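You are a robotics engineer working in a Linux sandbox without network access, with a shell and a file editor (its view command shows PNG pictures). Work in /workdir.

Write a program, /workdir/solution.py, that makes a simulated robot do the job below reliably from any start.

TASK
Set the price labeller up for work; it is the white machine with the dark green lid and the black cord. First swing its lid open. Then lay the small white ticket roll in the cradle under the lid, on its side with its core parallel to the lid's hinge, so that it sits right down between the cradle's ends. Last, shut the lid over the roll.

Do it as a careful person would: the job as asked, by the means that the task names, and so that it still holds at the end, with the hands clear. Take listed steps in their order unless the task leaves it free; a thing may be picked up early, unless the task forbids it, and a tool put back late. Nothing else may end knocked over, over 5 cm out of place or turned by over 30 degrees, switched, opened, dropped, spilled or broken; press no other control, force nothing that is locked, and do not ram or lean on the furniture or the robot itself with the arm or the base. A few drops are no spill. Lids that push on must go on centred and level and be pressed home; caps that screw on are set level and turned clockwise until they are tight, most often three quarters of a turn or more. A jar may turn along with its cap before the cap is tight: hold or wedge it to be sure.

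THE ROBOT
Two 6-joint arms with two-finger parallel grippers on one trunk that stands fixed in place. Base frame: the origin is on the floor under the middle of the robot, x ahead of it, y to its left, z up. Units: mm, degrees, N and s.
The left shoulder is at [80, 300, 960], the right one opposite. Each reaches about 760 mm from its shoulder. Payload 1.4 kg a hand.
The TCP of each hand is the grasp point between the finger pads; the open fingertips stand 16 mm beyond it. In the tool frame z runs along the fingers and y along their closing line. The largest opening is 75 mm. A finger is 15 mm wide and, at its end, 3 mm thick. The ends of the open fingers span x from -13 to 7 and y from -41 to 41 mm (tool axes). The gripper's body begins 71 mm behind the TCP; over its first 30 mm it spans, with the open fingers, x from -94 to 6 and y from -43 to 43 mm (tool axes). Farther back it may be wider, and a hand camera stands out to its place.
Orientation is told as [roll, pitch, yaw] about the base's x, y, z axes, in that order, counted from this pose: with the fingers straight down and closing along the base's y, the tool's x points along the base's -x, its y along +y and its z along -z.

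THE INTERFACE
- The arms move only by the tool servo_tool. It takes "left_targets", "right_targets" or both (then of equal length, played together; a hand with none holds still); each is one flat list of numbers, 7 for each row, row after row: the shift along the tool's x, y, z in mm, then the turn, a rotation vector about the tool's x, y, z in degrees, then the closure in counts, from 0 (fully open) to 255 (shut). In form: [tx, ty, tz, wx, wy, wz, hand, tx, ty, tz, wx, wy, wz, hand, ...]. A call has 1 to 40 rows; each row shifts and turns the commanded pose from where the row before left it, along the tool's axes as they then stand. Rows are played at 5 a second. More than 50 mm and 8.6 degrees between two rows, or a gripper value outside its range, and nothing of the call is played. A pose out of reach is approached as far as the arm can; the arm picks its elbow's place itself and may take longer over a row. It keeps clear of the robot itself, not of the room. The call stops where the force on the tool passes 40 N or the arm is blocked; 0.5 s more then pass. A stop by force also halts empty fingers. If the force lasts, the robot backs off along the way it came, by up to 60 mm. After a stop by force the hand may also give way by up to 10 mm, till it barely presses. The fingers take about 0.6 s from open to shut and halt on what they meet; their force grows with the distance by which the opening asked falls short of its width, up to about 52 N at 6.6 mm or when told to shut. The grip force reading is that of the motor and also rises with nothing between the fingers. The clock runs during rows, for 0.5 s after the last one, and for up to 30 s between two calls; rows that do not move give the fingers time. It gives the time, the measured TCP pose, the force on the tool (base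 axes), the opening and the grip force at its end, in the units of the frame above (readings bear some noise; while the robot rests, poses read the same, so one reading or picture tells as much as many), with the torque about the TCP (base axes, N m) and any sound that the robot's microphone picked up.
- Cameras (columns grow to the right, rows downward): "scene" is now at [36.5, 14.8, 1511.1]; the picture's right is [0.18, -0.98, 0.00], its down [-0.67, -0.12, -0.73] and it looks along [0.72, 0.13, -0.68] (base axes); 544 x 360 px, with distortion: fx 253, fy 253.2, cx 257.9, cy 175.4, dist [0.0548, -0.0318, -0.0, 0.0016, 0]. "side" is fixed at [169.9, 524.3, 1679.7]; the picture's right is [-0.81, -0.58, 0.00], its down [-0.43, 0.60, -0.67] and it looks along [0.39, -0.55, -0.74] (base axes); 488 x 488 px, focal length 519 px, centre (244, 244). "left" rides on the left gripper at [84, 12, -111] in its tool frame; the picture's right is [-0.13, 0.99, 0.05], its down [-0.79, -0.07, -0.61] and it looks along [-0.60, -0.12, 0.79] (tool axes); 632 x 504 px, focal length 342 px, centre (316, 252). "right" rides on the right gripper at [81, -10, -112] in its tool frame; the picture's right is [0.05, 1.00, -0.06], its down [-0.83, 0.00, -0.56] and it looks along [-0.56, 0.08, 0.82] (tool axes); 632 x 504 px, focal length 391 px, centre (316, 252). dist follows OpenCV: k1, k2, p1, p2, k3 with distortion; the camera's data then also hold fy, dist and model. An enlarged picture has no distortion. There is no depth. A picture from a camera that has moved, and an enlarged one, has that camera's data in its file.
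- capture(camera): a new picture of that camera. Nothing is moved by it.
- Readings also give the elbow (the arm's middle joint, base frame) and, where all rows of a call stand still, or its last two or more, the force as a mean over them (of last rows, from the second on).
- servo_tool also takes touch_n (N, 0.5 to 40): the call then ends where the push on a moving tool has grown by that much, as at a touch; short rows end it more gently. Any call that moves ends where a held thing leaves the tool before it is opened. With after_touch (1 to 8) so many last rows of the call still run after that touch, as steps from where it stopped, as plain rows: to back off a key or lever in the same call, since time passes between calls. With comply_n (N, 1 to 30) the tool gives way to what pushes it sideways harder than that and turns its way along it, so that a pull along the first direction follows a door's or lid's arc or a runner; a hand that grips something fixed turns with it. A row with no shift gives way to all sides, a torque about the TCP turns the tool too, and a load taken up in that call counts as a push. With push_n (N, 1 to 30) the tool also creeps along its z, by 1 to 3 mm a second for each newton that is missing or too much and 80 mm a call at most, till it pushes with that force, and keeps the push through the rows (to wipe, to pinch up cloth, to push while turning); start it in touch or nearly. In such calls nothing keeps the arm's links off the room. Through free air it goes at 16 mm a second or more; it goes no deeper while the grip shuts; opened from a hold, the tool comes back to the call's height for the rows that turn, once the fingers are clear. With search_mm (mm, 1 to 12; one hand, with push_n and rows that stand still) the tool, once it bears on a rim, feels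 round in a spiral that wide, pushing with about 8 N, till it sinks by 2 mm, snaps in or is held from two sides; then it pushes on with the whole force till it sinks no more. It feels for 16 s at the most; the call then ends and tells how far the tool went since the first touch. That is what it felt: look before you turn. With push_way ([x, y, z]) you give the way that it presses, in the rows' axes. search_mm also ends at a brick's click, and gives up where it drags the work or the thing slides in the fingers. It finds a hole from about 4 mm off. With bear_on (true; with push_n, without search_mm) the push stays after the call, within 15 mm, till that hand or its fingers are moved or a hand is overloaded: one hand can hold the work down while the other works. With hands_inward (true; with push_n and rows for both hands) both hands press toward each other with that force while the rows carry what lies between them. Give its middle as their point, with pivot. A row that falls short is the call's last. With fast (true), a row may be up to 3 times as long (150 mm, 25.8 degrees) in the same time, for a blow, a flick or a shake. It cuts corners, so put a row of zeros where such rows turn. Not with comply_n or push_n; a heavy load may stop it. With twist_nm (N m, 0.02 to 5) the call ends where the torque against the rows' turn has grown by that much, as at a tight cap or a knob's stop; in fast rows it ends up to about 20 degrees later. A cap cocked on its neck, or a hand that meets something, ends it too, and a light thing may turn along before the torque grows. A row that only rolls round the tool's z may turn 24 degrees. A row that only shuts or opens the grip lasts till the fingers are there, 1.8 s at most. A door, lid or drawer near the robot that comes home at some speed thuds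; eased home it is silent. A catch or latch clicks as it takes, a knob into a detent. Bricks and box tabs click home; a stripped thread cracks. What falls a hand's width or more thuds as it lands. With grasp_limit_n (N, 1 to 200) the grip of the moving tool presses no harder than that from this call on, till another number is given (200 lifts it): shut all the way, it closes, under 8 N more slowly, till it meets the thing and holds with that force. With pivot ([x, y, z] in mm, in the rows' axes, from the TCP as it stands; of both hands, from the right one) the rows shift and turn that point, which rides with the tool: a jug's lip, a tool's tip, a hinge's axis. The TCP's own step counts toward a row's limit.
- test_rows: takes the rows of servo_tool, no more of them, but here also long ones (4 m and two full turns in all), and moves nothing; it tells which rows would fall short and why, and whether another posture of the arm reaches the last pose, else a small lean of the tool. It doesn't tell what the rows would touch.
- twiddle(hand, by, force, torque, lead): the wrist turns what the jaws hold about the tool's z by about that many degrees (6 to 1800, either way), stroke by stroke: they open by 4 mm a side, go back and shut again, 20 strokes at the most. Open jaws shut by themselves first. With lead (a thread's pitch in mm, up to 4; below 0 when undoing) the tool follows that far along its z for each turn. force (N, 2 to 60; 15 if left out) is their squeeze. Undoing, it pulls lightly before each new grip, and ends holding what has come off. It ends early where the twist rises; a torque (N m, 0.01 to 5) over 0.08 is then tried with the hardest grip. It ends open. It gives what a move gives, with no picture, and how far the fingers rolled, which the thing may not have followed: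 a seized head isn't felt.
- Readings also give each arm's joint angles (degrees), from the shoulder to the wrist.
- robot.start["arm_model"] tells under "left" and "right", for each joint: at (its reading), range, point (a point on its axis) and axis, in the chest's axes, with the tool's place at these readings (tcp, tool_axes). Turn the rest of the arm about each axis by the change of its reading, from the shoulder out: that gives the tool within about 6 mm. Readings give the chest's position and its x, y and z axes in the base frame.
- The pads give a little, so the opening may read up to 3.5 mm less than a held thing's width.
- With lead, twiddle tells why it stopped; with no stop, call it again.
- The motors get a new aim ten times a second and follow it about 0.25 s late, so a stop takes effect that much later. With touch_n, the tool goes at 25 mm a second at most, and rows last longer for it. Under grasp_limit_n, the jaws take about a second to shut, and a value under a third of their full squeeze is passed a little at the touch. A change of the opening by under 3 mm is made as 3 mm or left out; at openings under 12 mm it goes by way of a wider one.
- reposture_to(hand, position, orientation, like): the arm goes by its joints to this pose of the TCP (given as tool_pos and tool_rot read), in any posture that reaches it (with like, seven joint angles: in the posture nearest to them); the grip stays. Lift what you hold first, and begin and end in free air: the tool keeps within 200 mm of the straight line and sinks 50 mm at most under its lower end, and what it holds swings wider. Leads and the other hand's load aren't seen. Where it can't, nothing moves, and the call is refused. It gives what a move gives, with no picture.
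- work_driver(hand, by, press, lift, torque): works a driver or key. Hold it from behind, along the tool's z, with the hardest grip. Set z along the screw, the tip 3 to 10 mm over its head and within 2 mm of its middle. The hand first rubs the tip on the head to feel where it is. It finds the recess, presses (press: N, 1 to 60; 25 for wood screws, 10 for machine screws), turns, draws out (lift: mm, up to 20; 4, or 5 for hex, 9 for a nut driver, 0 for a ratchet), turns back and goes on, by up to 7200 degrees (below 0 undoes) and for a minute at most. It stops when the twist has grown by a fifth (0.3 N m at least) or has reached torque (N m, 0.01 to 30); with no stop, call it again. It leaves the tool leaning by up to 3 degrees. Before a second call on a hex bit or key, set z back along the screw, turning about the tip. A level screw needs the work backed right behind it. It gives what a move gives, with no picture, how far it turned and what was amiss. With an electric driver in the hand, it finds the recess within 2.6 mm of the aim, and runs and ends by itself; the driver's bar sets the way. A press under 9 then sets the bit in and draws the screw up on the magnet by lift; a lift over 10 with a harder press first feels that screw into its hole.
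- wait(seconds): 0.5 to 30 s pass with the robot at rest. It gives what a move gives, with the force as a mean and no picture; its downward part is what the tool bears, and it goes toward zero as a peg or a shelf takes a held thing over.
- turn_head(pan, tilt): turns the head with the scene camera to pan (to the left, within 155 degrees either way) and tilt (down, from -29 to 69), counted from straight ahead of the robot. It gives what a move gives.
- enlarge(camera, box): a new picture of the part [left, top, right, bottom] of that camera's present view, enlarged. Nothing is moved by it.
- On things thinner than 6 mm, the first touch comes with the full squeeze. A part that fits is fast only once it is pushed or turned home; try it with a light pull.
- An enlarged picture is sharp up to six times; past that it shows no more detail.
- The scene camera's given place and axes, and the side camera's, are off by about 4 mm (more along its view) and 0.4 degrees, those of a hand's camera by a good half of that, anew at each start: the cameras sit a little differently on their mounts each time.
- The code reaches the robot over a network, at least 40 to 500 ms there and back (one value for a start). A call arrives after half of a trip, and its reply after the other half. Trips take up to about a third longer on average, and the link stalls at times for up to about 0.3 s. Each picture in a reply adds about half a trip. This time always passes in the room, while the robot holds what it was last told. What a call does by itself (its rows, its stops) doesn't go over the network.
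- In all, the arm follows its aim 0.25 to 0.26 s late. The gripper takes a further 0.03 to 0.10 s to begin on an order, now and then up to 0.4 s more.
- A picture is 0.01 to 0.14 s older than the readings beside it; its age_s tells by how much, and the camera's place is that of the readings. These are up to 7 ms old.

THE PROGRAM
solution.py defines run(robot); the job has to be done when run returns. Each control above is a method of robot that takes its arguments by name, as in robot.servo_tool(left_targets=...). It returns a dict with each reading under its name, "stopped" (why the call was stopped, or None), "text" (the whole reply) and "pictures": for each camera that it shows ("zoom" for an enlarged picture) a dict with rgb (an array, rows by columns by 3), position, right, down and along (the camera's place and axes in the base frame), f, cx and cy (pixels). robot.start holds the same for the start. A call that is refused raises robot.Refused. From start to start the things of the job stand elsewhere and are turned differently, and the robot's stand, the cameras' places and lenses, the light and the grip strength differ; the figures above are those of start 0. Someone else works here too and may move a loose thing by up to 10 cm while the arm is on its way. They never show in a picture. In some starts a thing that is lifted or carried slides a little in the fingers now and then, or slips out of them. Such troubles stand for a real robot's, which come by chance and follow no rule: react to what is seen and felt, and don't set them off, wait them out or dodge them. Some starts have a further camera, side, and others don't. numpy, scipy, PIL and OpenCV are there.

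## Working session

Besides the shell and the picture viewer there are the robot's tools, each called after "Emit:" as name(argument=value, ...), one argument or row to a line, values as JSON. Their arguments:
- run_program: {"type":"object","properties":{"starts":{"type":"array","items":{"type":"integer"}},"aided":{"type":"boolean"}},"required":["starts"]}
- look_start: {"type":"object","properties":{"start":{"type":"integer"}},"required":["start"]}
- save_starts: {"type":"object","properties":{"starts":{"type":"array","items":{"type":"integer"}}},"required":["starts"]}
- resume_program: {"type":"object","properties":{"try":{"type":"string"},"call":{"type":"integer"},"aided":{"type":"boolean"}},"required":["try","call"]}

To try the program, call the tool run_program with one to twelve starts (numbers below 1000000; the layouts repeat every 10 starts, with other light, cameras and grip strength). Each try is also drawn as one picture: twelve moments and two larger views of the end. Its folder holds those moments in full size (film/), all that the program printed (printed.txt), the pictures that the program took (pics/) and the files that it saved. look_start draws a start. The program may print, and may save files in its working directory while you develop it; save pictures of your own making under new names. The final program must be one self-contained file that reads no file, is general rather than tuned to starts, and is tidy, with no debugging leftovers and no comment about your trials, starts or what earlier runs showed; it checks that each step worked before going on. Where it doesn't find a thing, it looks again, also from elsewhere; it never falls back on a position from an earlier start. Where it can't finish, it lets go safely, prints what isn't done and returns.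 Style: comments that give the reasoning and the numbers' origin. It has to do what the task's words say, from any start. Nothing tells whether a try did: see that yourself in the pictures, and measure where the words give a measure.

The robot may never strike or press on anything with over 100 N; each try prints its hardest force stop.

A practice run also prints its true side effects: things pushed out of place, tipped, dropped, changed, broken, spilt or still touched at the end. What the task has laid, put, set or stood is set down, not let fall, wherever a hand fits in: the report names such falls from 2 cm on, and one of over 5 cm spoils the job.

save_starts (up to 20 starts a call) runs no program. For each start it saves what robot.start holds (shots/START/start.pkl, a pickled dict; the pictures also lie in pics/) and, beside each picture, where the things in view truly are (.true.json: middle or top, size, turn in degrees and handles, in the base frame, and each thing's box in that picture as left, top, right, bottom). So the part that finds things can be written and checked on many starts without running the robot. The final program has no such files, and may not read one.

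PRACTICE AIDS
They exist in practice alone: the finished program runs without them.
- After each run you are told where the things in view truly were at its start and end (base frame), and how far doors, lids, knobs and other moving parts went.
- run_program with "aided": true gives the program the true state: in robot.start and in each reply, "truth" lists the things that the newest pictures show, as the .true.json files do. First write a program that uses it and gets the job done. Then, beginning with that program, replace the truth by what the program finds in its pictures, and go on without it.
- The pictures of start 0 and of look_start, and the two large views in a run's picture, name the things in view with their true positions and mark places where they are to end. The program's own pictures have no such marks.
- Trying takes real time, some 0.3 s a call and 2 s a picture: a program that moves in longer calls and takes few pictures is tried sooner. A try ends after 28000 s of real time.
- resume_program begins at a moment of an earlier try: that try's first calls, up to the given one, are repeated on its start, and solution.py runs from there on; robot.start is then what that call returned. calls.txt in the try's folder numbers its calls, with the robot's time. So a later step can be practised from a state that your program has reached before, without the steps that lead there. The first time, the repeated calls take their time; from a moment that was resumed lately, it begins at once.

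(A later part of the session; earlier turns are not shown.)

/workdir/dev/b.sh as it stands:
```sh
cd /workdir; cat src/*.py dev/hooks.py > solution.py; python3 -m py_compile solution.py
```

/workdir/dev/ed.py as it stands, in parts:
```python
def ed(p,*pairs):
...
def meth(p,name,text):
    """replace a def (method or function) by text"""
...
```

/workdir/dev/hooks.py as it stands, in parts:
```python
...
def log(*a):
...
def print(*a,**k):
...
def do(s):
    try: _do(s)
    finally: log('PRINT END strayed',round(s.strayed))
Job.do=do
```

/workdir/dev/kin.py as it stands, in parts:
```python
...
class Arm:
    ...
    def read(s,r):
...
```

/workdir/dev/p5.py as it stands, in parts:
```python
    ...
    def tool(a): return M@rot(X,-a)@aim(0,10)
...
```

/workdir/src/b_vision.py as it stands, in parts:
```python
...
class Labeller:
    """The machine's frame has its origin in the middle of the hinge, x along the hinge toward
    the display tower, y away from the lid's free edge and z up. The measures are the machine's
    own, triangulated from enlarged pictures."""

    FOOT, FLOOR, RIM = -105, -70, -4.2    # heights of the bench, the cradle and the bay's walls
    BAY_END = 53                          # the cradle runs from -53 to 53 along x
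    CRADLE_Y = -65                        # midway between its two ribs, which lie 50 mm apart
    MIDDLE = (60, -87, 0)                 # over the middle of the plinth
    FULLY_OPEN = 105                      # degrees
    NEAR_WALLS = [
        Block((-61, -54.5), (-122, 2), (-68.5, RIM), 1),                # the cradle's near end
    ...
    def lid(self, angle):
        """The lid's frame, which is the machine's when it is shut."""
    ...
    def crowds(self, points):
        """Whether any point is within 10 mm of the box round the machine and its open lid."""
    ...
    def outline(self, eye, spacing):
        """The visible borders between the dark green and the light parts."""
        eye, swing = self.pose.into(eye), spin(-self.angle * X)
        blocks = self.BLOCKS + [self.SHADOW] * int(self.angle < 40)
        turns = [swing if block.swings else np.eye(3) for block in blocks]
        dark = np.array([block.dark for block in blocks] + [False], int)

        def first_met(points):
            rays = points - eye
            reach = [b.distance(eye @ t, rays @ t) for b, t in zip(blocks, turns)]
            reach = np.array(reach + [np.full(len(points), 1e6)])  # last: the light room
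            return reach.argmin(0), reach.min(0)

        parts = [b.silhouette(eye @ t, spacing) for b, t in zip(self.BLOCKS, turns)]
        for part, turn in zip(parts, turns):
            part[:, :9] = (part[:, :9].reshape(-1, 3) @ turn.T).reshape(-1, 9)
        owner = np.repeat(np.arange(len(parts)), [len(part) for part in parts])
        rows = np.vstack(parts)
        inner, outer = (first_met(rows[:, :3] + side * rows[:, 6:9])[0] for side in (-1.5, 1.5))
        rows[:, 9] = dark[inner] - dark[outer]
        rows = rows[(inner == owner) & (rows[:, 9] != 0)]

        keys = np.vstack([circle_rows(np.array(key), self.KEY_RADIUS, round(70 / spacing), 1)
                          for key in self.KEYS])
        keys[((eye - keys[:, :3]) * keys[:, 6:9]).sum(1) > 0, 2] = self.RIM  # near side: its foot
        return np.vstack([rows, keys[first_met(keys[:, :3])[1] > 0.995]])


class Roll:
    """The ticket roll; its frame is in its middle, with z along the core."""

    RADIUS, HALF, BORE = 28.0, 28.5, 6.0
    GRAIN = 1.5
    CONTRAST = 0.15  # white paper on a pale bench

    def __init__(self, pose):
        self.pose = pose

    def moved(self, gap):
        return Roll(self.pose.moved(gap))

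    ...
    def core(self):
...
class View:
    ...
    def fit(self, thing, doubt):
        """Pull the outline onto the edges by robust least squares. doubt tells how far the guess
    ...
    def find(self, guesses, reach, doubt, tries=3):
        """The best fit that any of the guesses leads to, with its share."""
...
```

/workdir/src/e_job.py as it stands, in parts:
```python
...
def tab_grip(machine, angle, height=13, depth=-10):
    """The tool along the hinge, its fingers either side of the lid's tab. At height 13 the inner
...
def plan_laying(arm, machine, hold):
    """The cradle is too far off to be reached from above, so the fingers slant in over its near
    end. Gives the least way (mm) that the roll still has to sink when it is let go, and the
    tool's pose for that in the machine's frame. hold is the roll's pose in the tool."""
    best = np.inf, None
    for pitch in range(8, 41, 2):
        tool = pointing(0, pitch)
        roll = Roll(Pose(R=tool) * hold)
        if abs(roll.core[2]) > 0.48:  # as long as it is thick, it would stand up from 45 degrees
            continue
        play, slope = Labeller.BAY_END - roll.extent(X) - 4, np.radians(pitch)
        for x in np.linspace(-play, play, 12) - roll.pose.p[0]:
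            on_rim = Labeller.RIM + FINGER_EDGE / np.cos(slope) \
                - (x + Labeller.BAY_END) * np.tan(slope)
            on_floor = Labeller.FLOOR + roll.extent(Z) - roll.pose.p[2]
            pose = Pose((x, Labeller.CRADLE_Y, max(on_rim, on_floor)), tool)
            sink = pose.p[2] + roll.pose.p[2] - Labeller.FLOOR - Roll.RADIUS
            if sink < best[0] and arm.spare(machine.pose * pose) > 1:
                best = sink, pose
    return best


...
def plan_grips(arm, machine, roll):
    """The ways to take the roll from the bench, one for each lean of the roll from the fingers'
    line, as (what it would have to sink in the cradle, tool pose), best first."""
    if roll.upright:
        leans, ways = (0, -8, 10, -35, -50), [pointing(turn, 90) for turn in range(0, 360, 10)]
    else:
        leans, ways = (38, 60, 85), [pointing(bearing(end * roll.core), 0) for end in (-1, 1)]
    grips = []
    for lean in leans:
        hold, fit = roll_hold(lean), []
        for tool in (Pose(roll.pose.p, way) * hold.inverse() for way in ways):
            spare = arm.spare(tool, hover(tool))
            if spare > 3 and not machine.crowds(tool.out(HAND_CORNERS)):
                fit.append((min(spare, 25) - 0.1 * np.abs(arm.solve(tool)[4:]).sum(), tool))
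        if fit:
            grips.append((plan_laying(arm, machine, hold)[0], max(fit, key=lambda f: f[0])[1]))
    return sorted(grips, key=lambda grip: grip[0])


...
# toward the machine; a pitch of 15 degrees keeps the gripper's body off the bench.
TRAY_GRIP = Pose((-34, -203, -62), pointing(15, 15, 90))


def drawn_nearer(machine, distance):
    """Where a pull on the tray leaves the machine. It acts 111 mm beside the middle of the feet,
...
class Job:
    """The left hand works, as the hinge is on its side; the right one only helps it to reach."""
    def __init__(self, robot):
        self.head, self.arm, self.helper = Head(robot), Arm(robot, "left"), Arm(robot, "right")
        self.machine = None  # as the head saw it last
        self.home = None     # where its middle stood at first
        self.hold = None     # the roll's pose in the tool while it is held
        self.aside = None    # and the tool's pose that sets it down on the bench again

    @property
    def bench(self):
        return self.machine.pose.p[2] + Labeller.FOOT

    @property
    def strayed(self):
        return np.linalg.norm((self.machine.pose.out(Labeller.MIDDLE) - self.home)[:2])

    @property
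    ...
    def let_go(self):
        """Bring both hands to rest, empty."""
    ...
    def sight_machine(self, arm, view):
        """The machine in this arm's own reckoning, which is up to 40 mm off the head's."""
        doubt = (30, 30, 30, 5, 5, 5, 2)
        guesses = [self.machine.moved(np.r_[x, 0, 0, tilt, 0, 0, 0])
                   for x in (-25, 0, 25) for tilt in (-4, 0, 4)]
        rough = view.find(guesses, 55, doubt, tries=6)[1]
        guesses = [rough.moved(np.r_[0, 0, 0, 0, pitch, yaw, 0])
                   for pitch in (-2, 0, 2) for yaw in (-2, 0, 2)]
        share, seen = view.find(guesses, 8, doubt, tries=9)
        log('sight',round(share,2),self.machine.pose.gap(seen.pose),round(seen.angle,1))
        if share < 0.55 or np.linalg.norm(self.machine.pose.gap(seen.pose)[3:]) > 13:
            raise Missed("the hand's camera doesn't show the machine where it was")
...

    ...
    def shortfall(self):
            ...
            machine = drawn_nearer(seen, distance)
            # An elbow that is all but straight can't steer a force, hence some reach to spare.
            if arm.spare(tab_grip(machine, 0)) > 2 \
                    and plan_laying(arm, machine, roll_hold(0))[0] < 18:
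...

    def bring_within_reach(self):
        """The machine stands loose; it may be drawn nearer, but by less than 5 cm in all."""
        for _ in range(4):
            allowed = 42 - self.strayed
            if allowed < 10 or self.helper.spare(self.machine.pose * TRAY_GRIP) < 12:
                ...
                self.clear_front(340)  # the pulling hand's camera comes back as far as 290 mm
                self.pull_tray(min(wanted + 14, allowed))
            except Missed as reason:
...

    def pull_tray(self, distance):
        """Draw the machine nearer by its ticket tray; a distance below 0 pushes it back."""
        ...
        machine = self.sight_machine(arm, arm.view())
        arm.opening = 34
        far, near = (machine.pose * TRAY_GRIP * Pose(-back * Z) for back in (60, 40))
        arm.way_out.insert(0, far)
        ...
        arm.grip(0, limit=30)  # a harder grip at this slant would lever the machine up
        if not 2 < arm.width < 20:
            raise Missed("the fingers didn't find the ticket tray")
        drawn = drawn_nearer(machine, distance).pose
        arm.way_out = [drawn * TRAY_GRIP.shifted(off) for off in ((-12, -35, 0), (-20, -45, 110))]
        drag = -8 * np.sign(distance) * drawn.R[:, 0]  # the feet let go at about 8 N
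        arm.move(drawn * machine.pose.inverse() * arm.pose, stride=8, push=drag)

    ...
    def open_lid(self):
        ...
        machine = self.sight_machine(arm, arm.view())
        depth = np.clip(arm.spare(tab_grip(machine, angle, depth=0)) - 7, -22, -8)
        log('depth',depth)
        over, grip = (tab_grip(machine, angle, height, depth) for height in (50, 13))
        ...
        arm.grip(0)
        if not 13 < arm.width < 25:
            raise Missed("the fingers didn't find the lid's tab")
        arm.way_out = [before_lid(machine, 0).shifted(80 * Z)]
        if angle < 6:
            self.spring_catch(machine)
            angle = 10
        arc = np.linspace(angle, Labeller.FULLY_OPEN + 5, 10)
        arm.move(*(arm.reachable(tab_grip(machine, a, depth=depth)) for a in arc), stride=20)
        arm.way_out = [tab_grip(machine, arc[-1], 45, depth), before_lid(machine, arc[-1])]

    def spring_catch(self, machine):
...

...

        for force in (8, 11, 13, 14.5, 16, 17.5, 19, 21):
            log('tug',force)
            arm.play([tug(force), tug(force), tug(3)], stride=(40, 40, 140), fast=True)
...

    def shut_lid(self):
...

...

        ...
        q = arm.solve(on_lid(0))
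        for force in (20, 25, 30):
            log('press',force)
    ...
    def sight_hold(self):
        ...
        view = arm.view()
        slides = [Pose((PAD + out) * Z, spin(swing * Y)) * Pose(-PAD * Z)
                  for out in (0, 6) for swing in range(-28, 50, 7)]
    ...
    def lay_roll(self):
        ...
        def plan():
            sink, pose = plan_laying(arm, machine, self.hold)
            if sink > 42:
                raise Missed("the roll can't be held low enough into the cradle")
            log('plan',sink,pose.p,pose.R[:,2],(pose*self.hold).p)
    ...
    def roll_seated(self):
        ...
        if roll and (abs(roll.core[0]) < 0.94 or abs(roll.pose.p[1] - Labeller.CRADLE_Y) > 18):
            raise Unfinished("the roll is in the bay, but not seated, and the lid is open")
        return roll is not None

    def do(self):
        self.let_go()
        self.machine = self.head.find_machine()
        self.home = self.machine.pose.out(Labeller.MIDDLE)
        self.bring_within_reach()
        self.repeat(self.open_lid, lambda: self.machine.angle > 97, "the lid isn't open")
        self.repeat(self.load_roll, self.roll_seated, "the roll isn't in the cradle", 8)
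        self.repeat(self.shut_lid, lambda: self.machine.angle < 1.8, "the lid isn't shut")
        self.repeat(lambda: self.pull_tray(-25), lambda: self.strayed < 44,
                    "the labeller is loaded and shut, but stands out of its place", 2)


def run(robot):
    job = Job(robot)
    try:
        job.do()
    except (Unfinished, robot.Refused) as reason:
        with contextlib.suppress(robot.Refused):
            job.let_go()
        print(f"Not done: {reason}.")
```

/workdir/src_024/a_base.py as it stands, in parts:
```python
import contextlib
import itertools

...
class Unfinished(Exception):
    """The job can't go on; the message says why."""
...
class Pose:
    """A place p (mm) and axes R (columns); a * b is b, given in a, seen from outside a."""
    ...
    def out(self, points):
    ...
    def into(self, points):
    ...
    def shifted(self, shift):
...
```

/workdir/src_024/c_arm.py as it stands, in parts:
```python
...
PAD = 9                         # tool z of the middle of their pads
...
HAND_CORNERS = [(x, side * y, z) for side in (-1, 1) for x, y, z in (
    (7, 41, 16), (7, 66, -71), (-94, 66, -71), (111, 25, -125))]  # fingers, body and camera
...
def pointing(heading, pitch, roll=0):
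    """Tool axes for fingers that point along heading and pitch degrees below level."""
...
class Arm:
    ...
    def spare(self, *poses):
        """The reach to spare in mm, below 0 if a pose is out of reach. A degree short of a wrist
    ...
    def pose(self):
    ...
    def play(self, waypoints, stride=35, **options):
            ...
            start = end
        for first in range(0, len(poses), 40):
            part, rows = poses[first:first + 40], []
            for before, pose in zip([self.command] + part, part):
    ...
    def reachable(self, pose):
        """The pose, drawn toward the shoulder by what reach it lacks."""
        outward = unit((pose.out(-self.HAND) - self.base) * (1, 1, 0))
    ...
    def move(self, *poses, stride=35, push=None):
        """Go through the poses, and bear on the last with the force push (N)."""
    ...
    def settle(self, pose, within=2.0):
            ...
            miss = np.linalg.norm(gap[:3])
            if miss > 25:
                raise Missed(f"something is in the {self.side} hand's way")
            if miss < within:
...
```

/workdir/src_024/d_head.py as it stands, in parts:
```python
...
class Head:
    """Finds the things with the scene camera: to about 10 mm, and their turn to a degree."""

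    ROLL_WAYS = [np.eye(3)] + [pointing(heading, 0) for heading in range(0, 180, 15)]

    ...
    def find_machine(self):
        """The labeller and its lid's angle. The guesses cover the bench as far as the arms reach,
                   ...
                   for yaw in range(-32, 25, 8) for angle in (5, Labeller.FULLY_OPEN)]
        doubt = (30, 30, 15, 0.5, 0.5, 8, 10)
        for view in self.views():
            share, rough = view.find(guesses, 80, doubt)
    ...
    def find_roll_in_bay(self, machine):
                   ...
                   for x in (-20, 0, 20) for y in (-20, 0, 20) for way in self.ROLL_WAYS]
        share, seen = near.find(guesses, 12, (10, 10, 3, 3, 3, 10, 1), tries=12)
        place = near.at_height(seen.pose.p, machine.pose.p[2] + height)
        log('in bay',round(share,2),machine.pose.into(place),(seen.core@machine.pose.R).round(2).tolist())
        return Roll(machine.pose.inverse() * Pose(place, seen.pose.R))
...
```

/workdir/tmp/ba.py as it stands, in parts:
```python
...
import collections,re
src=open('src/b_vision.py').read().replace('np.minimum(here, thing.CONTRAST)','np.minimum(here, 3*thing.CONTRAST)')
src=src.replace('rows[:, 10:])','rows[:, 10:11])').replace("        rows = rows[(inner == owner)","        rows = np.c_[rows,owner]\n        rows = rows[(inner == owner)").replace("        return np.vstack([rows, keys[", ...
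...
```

```bash
cd /workdir && python3 dev/s.py 026 | cut -c1-420; for d in runs/026*; do echo $d; grep -E "^r .*(pull_tray|let_go)|TRUTH" $d/log.txt | cut -c1-200; done
```

```text
026_start2445 H(764,105,2)10 m93 want40/42 ROLL(502,-41) r90 r92 m82 H(747,118,-9)10 !!END 35.10471181320385
026_start3019 H(783,79,-6)-0 m93 want40/42 ROLL(490,-1) r75 r73 m86 H(764,95,-18)-0 !!END 39.822169488877144
026_start545 H(778,102,2)10 m91 want32/42 ROLL(517,-46) r81 r81 m86 H(760,114,-9)10 !!END 35.93676362719299
runs/026_start2445
r 4.9 withdraw<let_go at [ 429.9 -301.7 1049.9] lag [ 0.1 -1.9 -0.1] F [ 3.8 -0.5  3.2] w 75.0 lid 10.1 @[765, 108, 968] roll [504, -40, 891] t0
r 40.7 move<pull_tray at [ 602.9  -39.9 1026.1] lag [-1.6 -3.6  1.4] F [-9.8 -3.4 -3. ] w 75.0 lid 10.1 @[765, 108, 968] roll [429, 197, 891] t0 lab [829, 6, 970] 3.0 t0
r 43.5 move<pull_tray at [714.7 -99.1 924. ] lag [-2.4  2.   5.2] F [-9.2 -1.1  2.1] w 34.5 lid 10.1 @[765, 108, 968] roll [429, 197, 891] t0 lab [829, 6, 970] 3.0 t0
r 45.6 move<pull_tray at [754.8 -90.  912. ] lag [-1.7  2.1  7.6] F [-15.1  -3.8   2.4] w 34.5 lid 10.1 @[765, 108, 968] roll [429, 197, 891] t0 lab [829, 6, 970] 3.0 t0
TRUTH lid 10.0 @[765, 108, 968] roll [429, 197, 891] t0 lab [829, 6, 970] 3.0 t0
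r 51.2 move<pull_tray at [689.4 -65.1 906.9] lag [ 21.2 -21.7  20.1] F [ 6.5 -1.   0.8] w 9.0 lid 9.8 @[748, 122, 968] roll [429, 197, 891] t0 lab [790, 8, 970] -10.0 t0
r 52.2 let_go<bring_within_reach at [690.8 -67.8 906.3] lag [ 1.6 -2.6  0.1] F [-0.5  0.8  0.2] w 9.0 lid 9.7 @[748, 122, 968] roll [429, 197, 891] t0 lab [790, 8, 970] -10.0 t0
TRUTH lid 9.7 @[748, 122, 968] roll [429, 197, 891] t0 lab [790, 8, 970] -10.0 t0
r 58.5 withdraw<let_go at [ 431.9 -300.5 1045.4] lag [ 1.9 -0.2 -4.7] F [ 0.   0.  -1.8] w 34.8 lid 9.7 @[748, 122, 968] roll [429, 197, 891] t0
runs/026_start3019
r 4.9 withdraw<let_go at [ 430.4 -300.2 1049.5] lag [ 0.6 -0.4 -0.1] F [4.6 0.4 3.3] w 75.0 lid -0.0 @[781, 81, 966] roll [487, 0, 890] t0
r 46.8 move<pull_tray at [ 602.   -42.8 1026.5] lag [-1.7 -6.3  0.9] F [-9.3 -3.7 -2.8] w 75.0 lid -0.0 @[781, 81, 966] roll [432, 192, 890] t0 lab [829, -31, 969] -7.0 t0
r 50.1 move<pull_tray at [ 683.5 -126.7  915.8] lag [-2.1  0.1  5.9] F [-7.4 -1.6  3.2] w 34.3 lid -0.0 @[781, 81, 966] roll [432, 192, 890] t0 lab [829, -31, 969] -7.0 t0
r 52.5 move<pull_tray at [ 724.9 -119.6  901.2] lag [-1.1  2.5  7.9] F [-6.5 -1.1  2.3] w 34.3 lid -0.0 @[781, 81, 966] roll [432, 192, 890] t0 lab [829, -31, 969] -7.0 t0
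TRUTH lid -0.0 @[781, 81, 966] roll [432, 192, 890] t0 lab [829, -31, 969] -7.0 t0
r 59.0 move<pull_tray at [666.5 -82.2 903.8] lag [ 19.5 -24.   19.3] F [11.4 -0.4  0. ] w 9.2 lid -0.0 @[764, 96, 966] roll [432, 192, 890] t0 lab [787, -23, 969] -19.0 t0
r 60.2 let_go<bring_within_reach at [667.8 -84.1 904.5] lag [ 1.3 -2.6 -0. ] F [-3.1 -1.4 -0.2] w 9.2 lid -0.0 @[764, 96, 966] roll [432, 192, 890] t0 lab [787, -23, 969] -19.0 t0
TRUTH lid -0.0 @[764, 96, 966] roll [432, 192, 890] t0 lab [787, -23, 969] -19.0 t0
r 67.0 withdraw<let_go at [ 431.6 -299.3 1047.3] lag [ 1.8  0.3 -3. ] F [3.  0.8 0.3] w 35.2 lid -0.0 @[764, 96, 966] roll [432, 192, 890] t0
runs/026_start545
r 4.8 withdraw<let_go at [ 431.  -301.7 1048.9] lag [ 0.8 -1.3 -1.5] F [ 1.1 -0.2 -0.4] w 74.9 lid 10.1 @[765, 108, 968] roll [504, -40, 891] t0
r 43.3 move<pull_tray at [ 618.2  -43.1 1022.7] lag [-0.8 -2.9 -2.2] F [-10.8  -4.2  -3.2] w 74.9 lid 10.1 @[765, 108, 968] roll [431, 195, 891] t0 lab [829, 6, 970] 3.0 t0
r 46.0 move<pull_tray at [ 718.  -102.4  922.6] lag [-2.3  3.3  3.7] F [-9.8 -2.3  2.7] w 34.1 lid 10.1 @[765, 108, 968] roll [431, 195, 891] t0 lab [829, 6, 970] 3.0 t0
r 48.1 move<pull_tray at [756.8 -95.5 911.2] lag [-2.6  2.4  7.5] F [-9.2 -2.7  2.1] w 34.1 lid 10.1 @[765, 108, 968] roll [431, 195, 891] t0 lab [829, 6, 970] 3.0 t0
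TRUTH lid 10.0 @[765, 108, 968] roll [431, 195, 891] t0 lab [829, 6, 970] 3.0 t0
r 53.5 move<pull_tray at [693.  -70.9 906.8] lag [ 22.  -22.   20.5] F [14.4  3.2  0.6] w 9.4 lid 9.8 @[746, 121, 968] roll [431, 195, 891] t0 lab [789, 7, 970] -9.0 t0
r 54.5 let_go<bring_within_reach at [694.4 -72.6 906. ] lag [ 1.7 -1.5 -0.2] F [-2.2 -1.4 -0.3] w 9.1 lid 9.8 @[746, 121, 968] roll [431, 195, 891] t0 lab [789, 7, 970] -9.0 t0
TRUTH lid 9.7 @[746, 121, 968] roll [431, 195, 891] t0 lab [789, 7, 970] -9.0 t0
r 60.4 withdraw<let_go at [ 430.  -299.9 1046.3] lag [ 0.1 -0.2 -3.2] F [3.1 1.1 0.3] w 35.3 lid 9.7 @[746, 121, 968] roll [431, 195, 891] t0
```

```bash
cd /workdir && python3 - <<'E'
exec(open('dev/ed.py').read())
ed('e_job.py',"allowed = 42 - self.strayed","allowed = 39 - self.strayed","self.pull_tray(min(wanted + 14, allowed))","self.pull_tray(min(wanted + 8, allowed))  # the soft arm loses up to 8 mm","self.strayed < 44","self.strayed < 43","for force in (20, 25, 30):","for force in (20, 25, 30, 35):")
E
sh dev/b.sh; sed -i 's/self.strayed < 43/self.strayed < 22/' solution.py
```

```text
(no output)
```

Emit:
run_program(
  starts=[3105,3119],
  aided=true,
)

```text
start 3105: the program ran to its end; ended at 180 s after 89 calls; force stops 0; side effects: none; picture: runs/027_start3105/film.png
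truly, at the start (base frame, mm): labeller roll lid middle [768.0, 42.0, 980.0], turned to 10.1 degrees (shut 0.0, open 105.0); ticket roll middle [504.0, -40.0, 891.0], turned 85.0 degrees; delivery note middle [646.0, -195.0, 863.0], turned -87.0 degrees; right bench drawer middle [471.0, 67.0, 743.0], slid to 0.0 (shut 0.0, open 330.0); boxed bulb middle [686.0, 579.0, 920.0], turned -18.0 degrees; ink pad middle [840.0, -254.0, 871.0], turned -79.0 degrees; print key middle [742.0, -47.0, 964.0], slid to -0.0 (shut 0.0, open 2.0)
truly, at the end (base frame, mm): labeller roll lid middle [754.0, 42.0, 968.0], turned to -0.0 degrees (shut 0.0, open 105.0); ticket roll middle [758.0, 42.0, 926.0], turned -87.0 degrees; delivery note middle [646.0, -195.0, 863.0], turned -87.0 degrees; boxed bulb middle [686.0, 579.0, 920.0], turned -18.0 degrees; toilet gel cap middle [714.0, 676.0, 1057.0], turned -117.0 degrees; toilet gel bottle middle [714.0, 676.0, 957.0], turned -117.0 degrees; print key middle [724.0, -45.0, 964.0], slid to -0.0 (shut 0.0, open 2.0); ink pad middle [840.0, -254.0, 871.0], turned -79.0 degrees
truly, parts that move: labeller roll lid turns from 0 (shut) to 105 (open) degrees: 10.1 at the start, -0 to 105 on the way, -0 at the end; right bench drawer slides from 0 (shut) to 330 (open) mm: 0 at the start, 0 to 0 on the way, 0 at the end; print key slides from 0 (shut) to 2 (open) mm: -0 at the start, -0 to -0 on the way, -0 at the end; clear key slides from 0 (shut) to 2 (open) mm: -0 at the start, -0 to -0 on the way, -0 at the end; surface spray trigger turns from 0 (shut) to 20 (open) degrees: -0 at the start, -0 to -0 on the way, -0 at the end

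start 3119: the program ran to its end; ended at 176 s after 97 calls; force stops 0; side effects: none; picture: runs/027_start3119/film.png
truly, at the start (base frame, mm): labeller roll lid middle [773.0, 14.0, 967.0], turned to -0.0 degrees (shut 0.0, open 105.0); ticket roll middle [487.0, 0.0, 890.0], turned 66.0 degrees; delivery note middle [616.0, -200.0, 862.0], turned -97.0 degrees; right bench drawer middle [484.0, 87.0, 742.0], slid to 0.0 (shut 0.0, open 330.0); ink pad middle [779.0, -255.0, 870.0], turned -95.0 degrees; print key middle [734.0, -69.0, 963.0], slid to -0.0 (shut 0.0, open 2.0)
truly, at the end (base frame, mm): labeller roll lid middle [761.0, 12.0, 967.0], turned to -0.0 degrees (shut 0.0, open 105.0); ticket roll middle [771.0, 11.0, 924.0], turned -98.0 degrees; delivery note middle [616.0, -200.0, 862.0], turned -97.0 degrees; print key middle [717.0, -68.0, 963.0], slid to -0.0 (shut 0.0, open 2.0); ink pad middle [779.0, -255.0, 870.0], turned -95.0 degrees; clear key middle [771.0, -77.0, 963.0], slid to -0.0 (shut 0.0, open 2.0)
truly, parts that move: labeller roll lid turns from 0 (shut) to 105 (open) degrees: -0 at the start, -0 to 105 on the way, -0 at the end; right bench drawer slides from 0 (shut) to 330 (open) mm: 0 at the start, 0 to 0 on the way, 0 at the end; print key slides from 0 (shut) to 2 (open) mm: -0 at the start, -0 to -0 on the way, -0 at the end; clear key slides from 0 (shut) to 2 (open) mm: -0 at the start, -0 to -0 on the way, -0 at the end; surface spray trigger turns from 0 (shut) to 20 (open) degrees: -0 at the start, -0 to -0 on the way, -0 at the end
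```

```bash
cd /workdir && python3 dev/s.py 027 | cut -c1-520; for d in runs/027*; do echo $d; tail -16 $d/log.txt | cut -c1-200; done
```

```text
027_start3105 H(766,111,3)10 m92 want36/39 ROLL(506,-38) r85 r95 aside m82 tray w11.3 H(749,123,-8)10 m95 d-8 H106 ROLL(434,194) r91 r95 h89 m95 sink16 h98 sink16 dz4 H106 b96(5,-66,0.05) m95 press20 click H-0 m86 tray w9.4 H(755,111,0)-0 !!END strayed 15
027_start3119 H(775,82,-6)-0 m93 want42/39 ROLL(482,-0) r80 r81 aside m88 tray w10.0 H(757,94,-17)0 m89 d-8 tug16 H(762,93,-18)106 ROLL(426,190) r75 r72 h96 m94 sink23 h96 sink23 dz4 H106 b96(11,-66,0.02) m96 press20 click H0 m87 tray w10.0 H(766,80,-9)-0 !!END strayed 14
runs/027_start3105
press 20
l 151.0 shut_lid<repeat at [704.3  21.5 979.6] lag [11.9 -5.4 54. ] F [-3.7  2.4  2.6] w 10.1 lid -0.0 @[748, 121, 968] roll [742, 55, 926] t90 lab [792, 8, 970] -8.0 t0 heard: click
l 156.2 withdraw<let_go at [ 432.3  418.  1045.1] lag [ 1.9 -1.3 -5.1] F [ 1.6 -0.8 -1.3] w 10.1 lid -0.0 @[748, 121, 968] roll [742, 55, 926] t90
HEAD machine [748.4 123.7 975.1] -8.0 -0.0
r 162.3 move<pull_tray at [ 563.3   10.5 1028.4] lag [-3.2 -2.5 -1.4] F [-5.4 -4.5 -1.2] w 74.6 lid -0.0 @[748, 121, 968] roll [742, 55, 926] t90 lab [792, 8, 970] -8.0 t0
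sight 0.86 [15.2  3.8 -4.7 -0.1 -1.4  0.4] 0.3
   -> [760.6 125.2 962.1] [-3.7  0.4 -0.4]
r 165.4 move<pull_tray at [658.1 -74.2 913.1] lag [-2.5  2.3  3.4] F [-5.  -1.7  2.3] w 34.3 lid -0.0 @[748, 121, 968] roll [742, 55, 926] t90 lab [792, 8, 970] -8.0 t0
r 166.8 move<pull_tray at [696.9 -71.1 905.9] lag [-1.9  0.6  5.7] F [-6.4 -1.2  1.5] w 34.3 lid -0.0 @[748, 121, 968] roll [742, 55, 926] t90 lab [792, 8, 970] -8.0 t0
r 168.5 grip<pull_tray at [696.6 -69.9 903.5] lag [-2.1  0.9  3.9] F [-5.5 -1.5  0.6] w 9.4 lid -0.0 @[748, 121, 968] roll [742, 55, 926] t90 lab [792, 8, 970] -8.0 t0
r 171.4 move<pull_tray at [735.  -92.1 904.6] lag [-16.   19.  -21.5] F [-15.4  -3.8   0.6] w 9.6 lid -0.0 @[755, 109, 968] roll [758, 42, 926] t90 lab [814, 4, 970] 0.0 t0
r 172.4 let_go<repeat at [733.5 -90.  904.2] lag [-1.8  2.1 -0.6] F [-10.   -2.6   0.3] w 9.6 lid -0.0 @[755, 109, 968] roll [758, 42, 926] t90 lab [814, 4, 970] 0.0 t0
r 173.5 grip<let_go at [733.8 -90.2 904.5] lag [-1.2  2.3  0.5] F [-3.4  0.   0.5] w 35.5 lid -0.0 @[755, 109, 968] roll [758, 42, 926] t90 lab [814, 4, 970] 0.0 t0
r 178.2 withdraw<let_go at [ 432.3 -297.  1049. ] lag [ 2.2  3.1 -1.1] F [3.6 1.1 0.5] w 35.5 lid -0.0 @[755, 109, 968] roll [758, 42, 926] t90
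HEAD machine [754.9 111.4 975.5] 0.1 -0.1
PRINT END strayed 15
runs/027_start3119
l 147.7 shut_lid<repeat at [717.3   7.3 979.9] lag [14.2 -5.2 51.8] F [-8.9  3.7  2.7] w 9.8 lid -0.0 @[767, 92, 966] roll [755, 25, 924] t90 lab [791, -27, 969] -18.0 t0 heard: click
l 152.5 withdraw<let_go at [ 429.5  421.5 1045.3] lag [-0.6  1.9 -3.8] F [ 0.1 -1.5 -4.2] w 9.8 lid -0.0 @[767, 92, 966] roll [755, 25, 924] t90
HEAD machine [760.9  93.  971.7] -18.0 0.1
r 158.1 move<pull_tray at [ 557.7   13.1 1027.4] lag [-4.3 -2.4  1.4] F [-0.4 -1.4  0.7] w 74.8 lid -0.0 @[767, 92, 966] roll [755, 25, 924] t90 lab [791, -27, 969] -18.0 t0
sight 0.87 [ 4.5 -5.5 -5.4  0.2 -0.2 -0.4] 0.0
   -> [763.7  89.5 964.7] [ 1.  -1.3  0.2]
r 160.9 move<pull_tray at [627.6 -91.4 918. ] lag [-2.3 -0.7  5.3] F [-7.6 -1.9  3.3] w 33.8 lid -0.0 @[767, 92, 966] roll [755, 25, 924] t90 lab [791, -27, 969] -18.0 t0
r 161.6 move<settle at [629.6 -90.9 910.2] lag [-2.5 -0.6  1.7] F [-7.6 -1.2  3.9] w 33.8 lid -0.0 @[767, 92, 966] roll [755, 25, 924] t90 lab [791, -27, 969] -18.0 t0
r 162.8 move<pull_tray at [670.1 -91.9 904. ] lag [-0.7  1.1  7.1] F [-8.6 -1.9  2.7] w 33.8 lid -0.0 @[767, 92, 966] roll [755, 25, 924] t90 lab [791, -27, 969] -18.0 t0
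r 164.6 grip<pull_tray at [670.4 -91.8 902.6] lag [-0.1  0.9  5.7] F [-6.6 -1.   1.2] w 10.0 lid -0.0 @[767, 92, 966] roll [755, 25, 924] t90 lab [791, -27, 969] -18.0 t0
r 167.6 move<pull_tray at [ 705.1 -120.8  905.1] lag [-14.8  23.3 -20.3] F [-15.7  -0.8   1.2] w 9.8 lid -0.0 @[773, 79, 966] roll [771, 11, 924] t90 lab [814, -35, 969] -10.0 t0
r 168.3 let_go<repeat at [ 704.3 -118.6  904.6] lag [-0.8  2.4 -0.6] F [-5.9 -0.7 -0.5] w 9.8 lid -0.0 @[773, 79, 966] roll [771, 11, 924] t90 lab [814, -35, 969] -10.0 t0
r 169.7 grip<let_go at [ 704.1 -117.8  905.1] lag [-1.2  2.8 -0.6] F [1.8 1.  0.2] w 35.8 lid -0.0 @[773, 79, 966] roll [771, 11, 924] t90 lab [814, -35, 969] -10.0 t0
r 174.3 withdraw<let_go at [ 430.9 -300.9 1043.1] lag [ 0.6 -0.9 -6.8] F [ 2.9  1.  -0.2] w 35.8 lid -0.0 @[773, 79, 966] roll [771, 11, 924] t90
HEAD machine [766.5  79.9 972.2] -9.3 -0.1
PRINT END strayed 14
```

```bash
cd /workdir && python3 - <<'E'
exec(open('dev/ed.py').read())
ed('a_base.py','import contextlib\n','''"""Load the price labeller: swing its lid open, lay the ticket roll in the cradle, shut the lid.

The head's camera finds the things and judges each step once the hands are out of its way. The
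arms are soft and read several degrees off, so each hand sights its target with its own camera
just before it acts, and bears on it with a set force rather than trusting a height. The machine
stands at the end of the left arm's reach: the fingers work nearly level, along the hinge, and
where even that falls short, the right hand first draws the machine a little nearer.

Units: mm, degrees and N.
"""
import contextlib
''')
ed('b_vision.py','''own, triangulated from enlarged pictures."""''','''own, triangulated from pictures of it."""''',
'''    RADIUS, HALF, BORE = 28.0, 28.5, 6.0
''','''    RADIUS, HALF, BORE = 28.0, 28.5, 6.0  # 56 mm thick, 57 mm long, with a 12 mm hole
''',
'''        keys[((eye - keys[:, :3]) * keys[:, 6:9]).sum(1) > 0, 2] = self.RIM  # near side: its foot
''','''        near_side = ((eye - keys[:, :3]) * keys[:, 6:9]).sum(1) > 0
        keys[near_side, 2] = self.RIM  # there a key's border is its foot, not its top
''')
ed('c_arm.py','''        """The pose, drawn toward the shoulder by what reach it lacks."""''','''        """The pose, drawn level toward the shoulder by what reach it lacks, and by a fifth more
        for the arm's slope."""''',
'''            if miss > 25:
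''','''            if miss > 25:  # more than friction and a load can account for
''',
'''        for first in range(0, len(poses), 40):
''','''        for first in range(0, len(poses), 40):  # a call takes 40 rows
''')
ed('d_head.py','''    """Finds the things with the scene camera: to about 10 mm, and their turn to a degree."""

    ROLL_WAYS''','''    """Finds the things from afar: their place to about 15 mm, and their turn to a degree. A match
    in the whole picture is only a lead; it counts once it holds in an enlarged one."""

    ROLL_WAYS''',
'''        share, seen = near.find(guesses, 12, (10, 10, 3, 3, 3, 10, 1), tries=12)
''','''        seen = near.find(guesses, 12, (10, 10, 3, 3, 3, 10, 1), tries=12)[1]
''',"log('in bay',round(share,2),","log('in bay',round(near.fit(seen,(1,)*7)[0],2),",
'''        doubt = (30, 30, 15, 0.5, 0.5, 8, 10)
''','''        doubt = (30, 30, 15, 0.5, 0.5, 8, 10)  # it stands level, but the camera is 0.4 degrees off
''')
ed('e_job.py',
'''        if abs(roll.core[2]) > 0.48:  # as long as it is thick, it would stand up from 45 degrees
            continue
''','''        # As long as it is thick, the roll would stand up from a slope of 45 degrees: allow 29.
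        if abs(roll.core[2]) > 0.48:
            continue
''',
'''            if spare > 3 and not machine.crowds(tool.out(HAND_CORNERS)):
''','''            if spare > 3 and not machine.crowds(tool.out(HAND_CORNERS)):
                # 25 mm of reach cover the head's error; past that, the straightest wrist wins.
''',
'''        self.aside = None    # and the tool's pose that sets it down on the bench again
''','''        self.aside = None    # and the tool's pose that sets it down on the bench again
        # What is left to do: each step's name, an attempt at it, its test, the attempts allowed.
        # From 97 degrees on the lid is clear of the fingers; the head reads it to about a degree.
        self.steps = [
            ("opening the lid", self.open_lid, lambda: self.machine.angle > 97, 4),
            ("laying the roll in the cradle", self.load_roll, self.roll_seated, 8),
            ("shutting the lid", self.shut_lid, lambda: self.machine.angle < 1.8, 4),
            ("seeing that the labeller is in its place", lambda: self.pull_tray(-25),
             lambda: self.drawn <= LEEWAY, 2)]
''',
'''    def strayed(self):
        return np.linalg.norm((self.machine.pose.out(Labeller.MIDDLE) - self.home)[:2])
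''','''    def drawn(self):
        """How far the machine has come toward the robot."""
        return self.machine.pose.into(self.home)[0] - Labeller.MIDDLE[0]
''',
'''TRAY_GRIP = Pose((-34, -203, -62), pointing(15, 15, 90))
''','''TRAY_GRIP = Pose((-34, -203, -62), pointing(15, 15, 90))
LEEWAY = 39  # mm that the machine may be moved: the 5 cm allowed, less the doubt in measuring it
''',
"allowed = 39 - self.strayed","allowed = LEEWAY - self.drawn",
'''"""The machine stands loose; it may be drawn nearer, but by less than 5 cm in all."""''','''"""The machine stands loose: draw it nearer if that is needed and the right hand can."""''',
'''        drawn = drawn_nearer(machine, distance).pose
        arm.way_out = [drawn * TRAY_GRIP.shifted(off) for off in ((-12, -35, 0), (-20, -45, 110))]
        drag = -8 * np.sign(distance) * drawn.R[:, 0]  # the feet let go at about 8 N
        arm.move(drawn * machine''','''        goal = drawn_nearer(machine, distance).pose
        arm.way_out = [goal * TRAY_GRIP.shifted(off) for off in ((-12, -35, 0), (-20, -45, 110))]
        drag = -8 * np.sign(distance) * goal.R[:, 0]  # the feet let go at about 8 N
        arm.move(goal * machine''',
'''        arm.opening = 34
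''','''        arm.opening = 34  # wider, and the lower finger would come near the bench
''',
'''        if not 2 < arm.width < 20:
''','''        if not 2 < arm.width < 20:  # 3.5 mm thick, and 7 more for the slant
''',
'''        if not 13 < arm.width < 25:
''','''        if not 13 < arm.width < 25:  # the tab is 18 mm wide
''',
'''        if angle < 6:
''','''        if angle < 6:  # a lid that is ajar is off its catch already
''',
'''        depth = np.clip(arm.spare(tab_grip(machine, angle, depth=0)) - 7, -22, -8)
''','''        # As deep along the tab as the reach allows: from 13 to 27 mm of it between the pads.
        depth = np.clip(arm.spare(tab_grip(machine, angle, depth=0)) - 7, -22, -8)
''',
'''        arc = np.linspace(angle, Labeller.FULLY_OPEN + 5, 10)
''','''        arc = np.linspace(angle, Labeller.FULLY_OPEN + 5, 10)  # 5 degrees for the arm's 10 mm lag
''',
'''        for force in (8, 11, 13, 14.5, 16, 17.5, 19, 21):
''','''        # Each tug is taken back at once, or the strained arm would fling the freed lid up.
        for force in (8, 11, 13, 14.5, 16, 17.5, 19, 21):
''',
'''        for force in (20, 25, 30, 35):
''','''        for force in (20, 25, 30, 35):  # a catch takes up to 25 N, and friction eats some more
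''',
'''        """The machine in this arm's own reckoning, which is up to 40 mm off the head's."""''','''        """The machine in this arm's own reckoning. A wrist that reads 6 degrees off puts that
        40 mm from the head's; a match that is turned by over twice as much is a false one."""''',
'''            # An elbow that is all but straight can't steer a force, hence some reach to spare.
''','''            # An elbow that is all but straight can't steer a force, hence some reach to spare;
            # and a roll that sinks by less than 2 cm is laid rather than let fall.
''',
'''            if sink > 42:
''','''            if sink > 42:  # a fall of 5 cm would spoil the job
''',
'''        slides = [Pose((PAD + out)''','''        # Pinched at two points, it can only swing about them or slide out, the way it hangs.
        slides = [Pose((PAD + out)''',
'''raise Unfinished("the roll is in the bay, but not seated, and the lid is open")''','''raise Unfinished("the roll is in the bay, but not seated")''')
meth('e_job.py','repeat','''
    def repeat(self, attempt, done, tries):
        """Make attempts, each followed by a clear look at the machine, until it is done."""
        for _ in range(tries):
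            if done():
                return
            try:
                attempt()
            except Missed as reason:
                print(f"Looking again: {reason}.")
            self.let_go()
            self.machine = self.head.find_machine()
        if not done():
            raise Unfinished(f"{tries} attempts at the step have failed")
''')
meth('e_job.py','do','''
    def do(self):
        self.let_go()
        self.machine = self.head.find_machine()
        self.home = self.machine.pose.out(Labeller.MIDDLE)
        self.bring_within_reach()
        while self.steps:
            self.repeat(*self.steps[0][1:])
            del self.steps[0]
''')
meth('e_job.py','run','''
def run(robot):
    job = Job(robot)
    try:
        job.do()
    except (Unfinished, robot.Refused) as reason:
        with contextlib.suppress(robot.Refused):
            job.let_go()
        print(f"Giving up: {reason}. Not done: {'; '.join(step[0] for step in job.steps)}.")
''')
E
sed -i 's/s.strayed/s.drawn/' dev/hooks.py
cat > dev/final.sh <<'E'
cd /workdir && cat src/*.py | grep -vE '^\s*log\(' > solution.py && python3 -m py_compile solution.py && awk 'length>100{print FILENAME": "FNR" too long"}' solution.py; grep -nE '\blog\(' solution.py; wc -l solution.py
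E
sh dev/final.sh; python3 -m pyflakes solution.py 2>&1 | head; sh dev/b.sh
```

```text
411:        red, green, blue = np.log(cv2.GaussianBlur(self.rgb, (0, 0), 1.0)).transpose(2, 0, 1)
1191 solution.py
python3.13: No module named pyflakes
```

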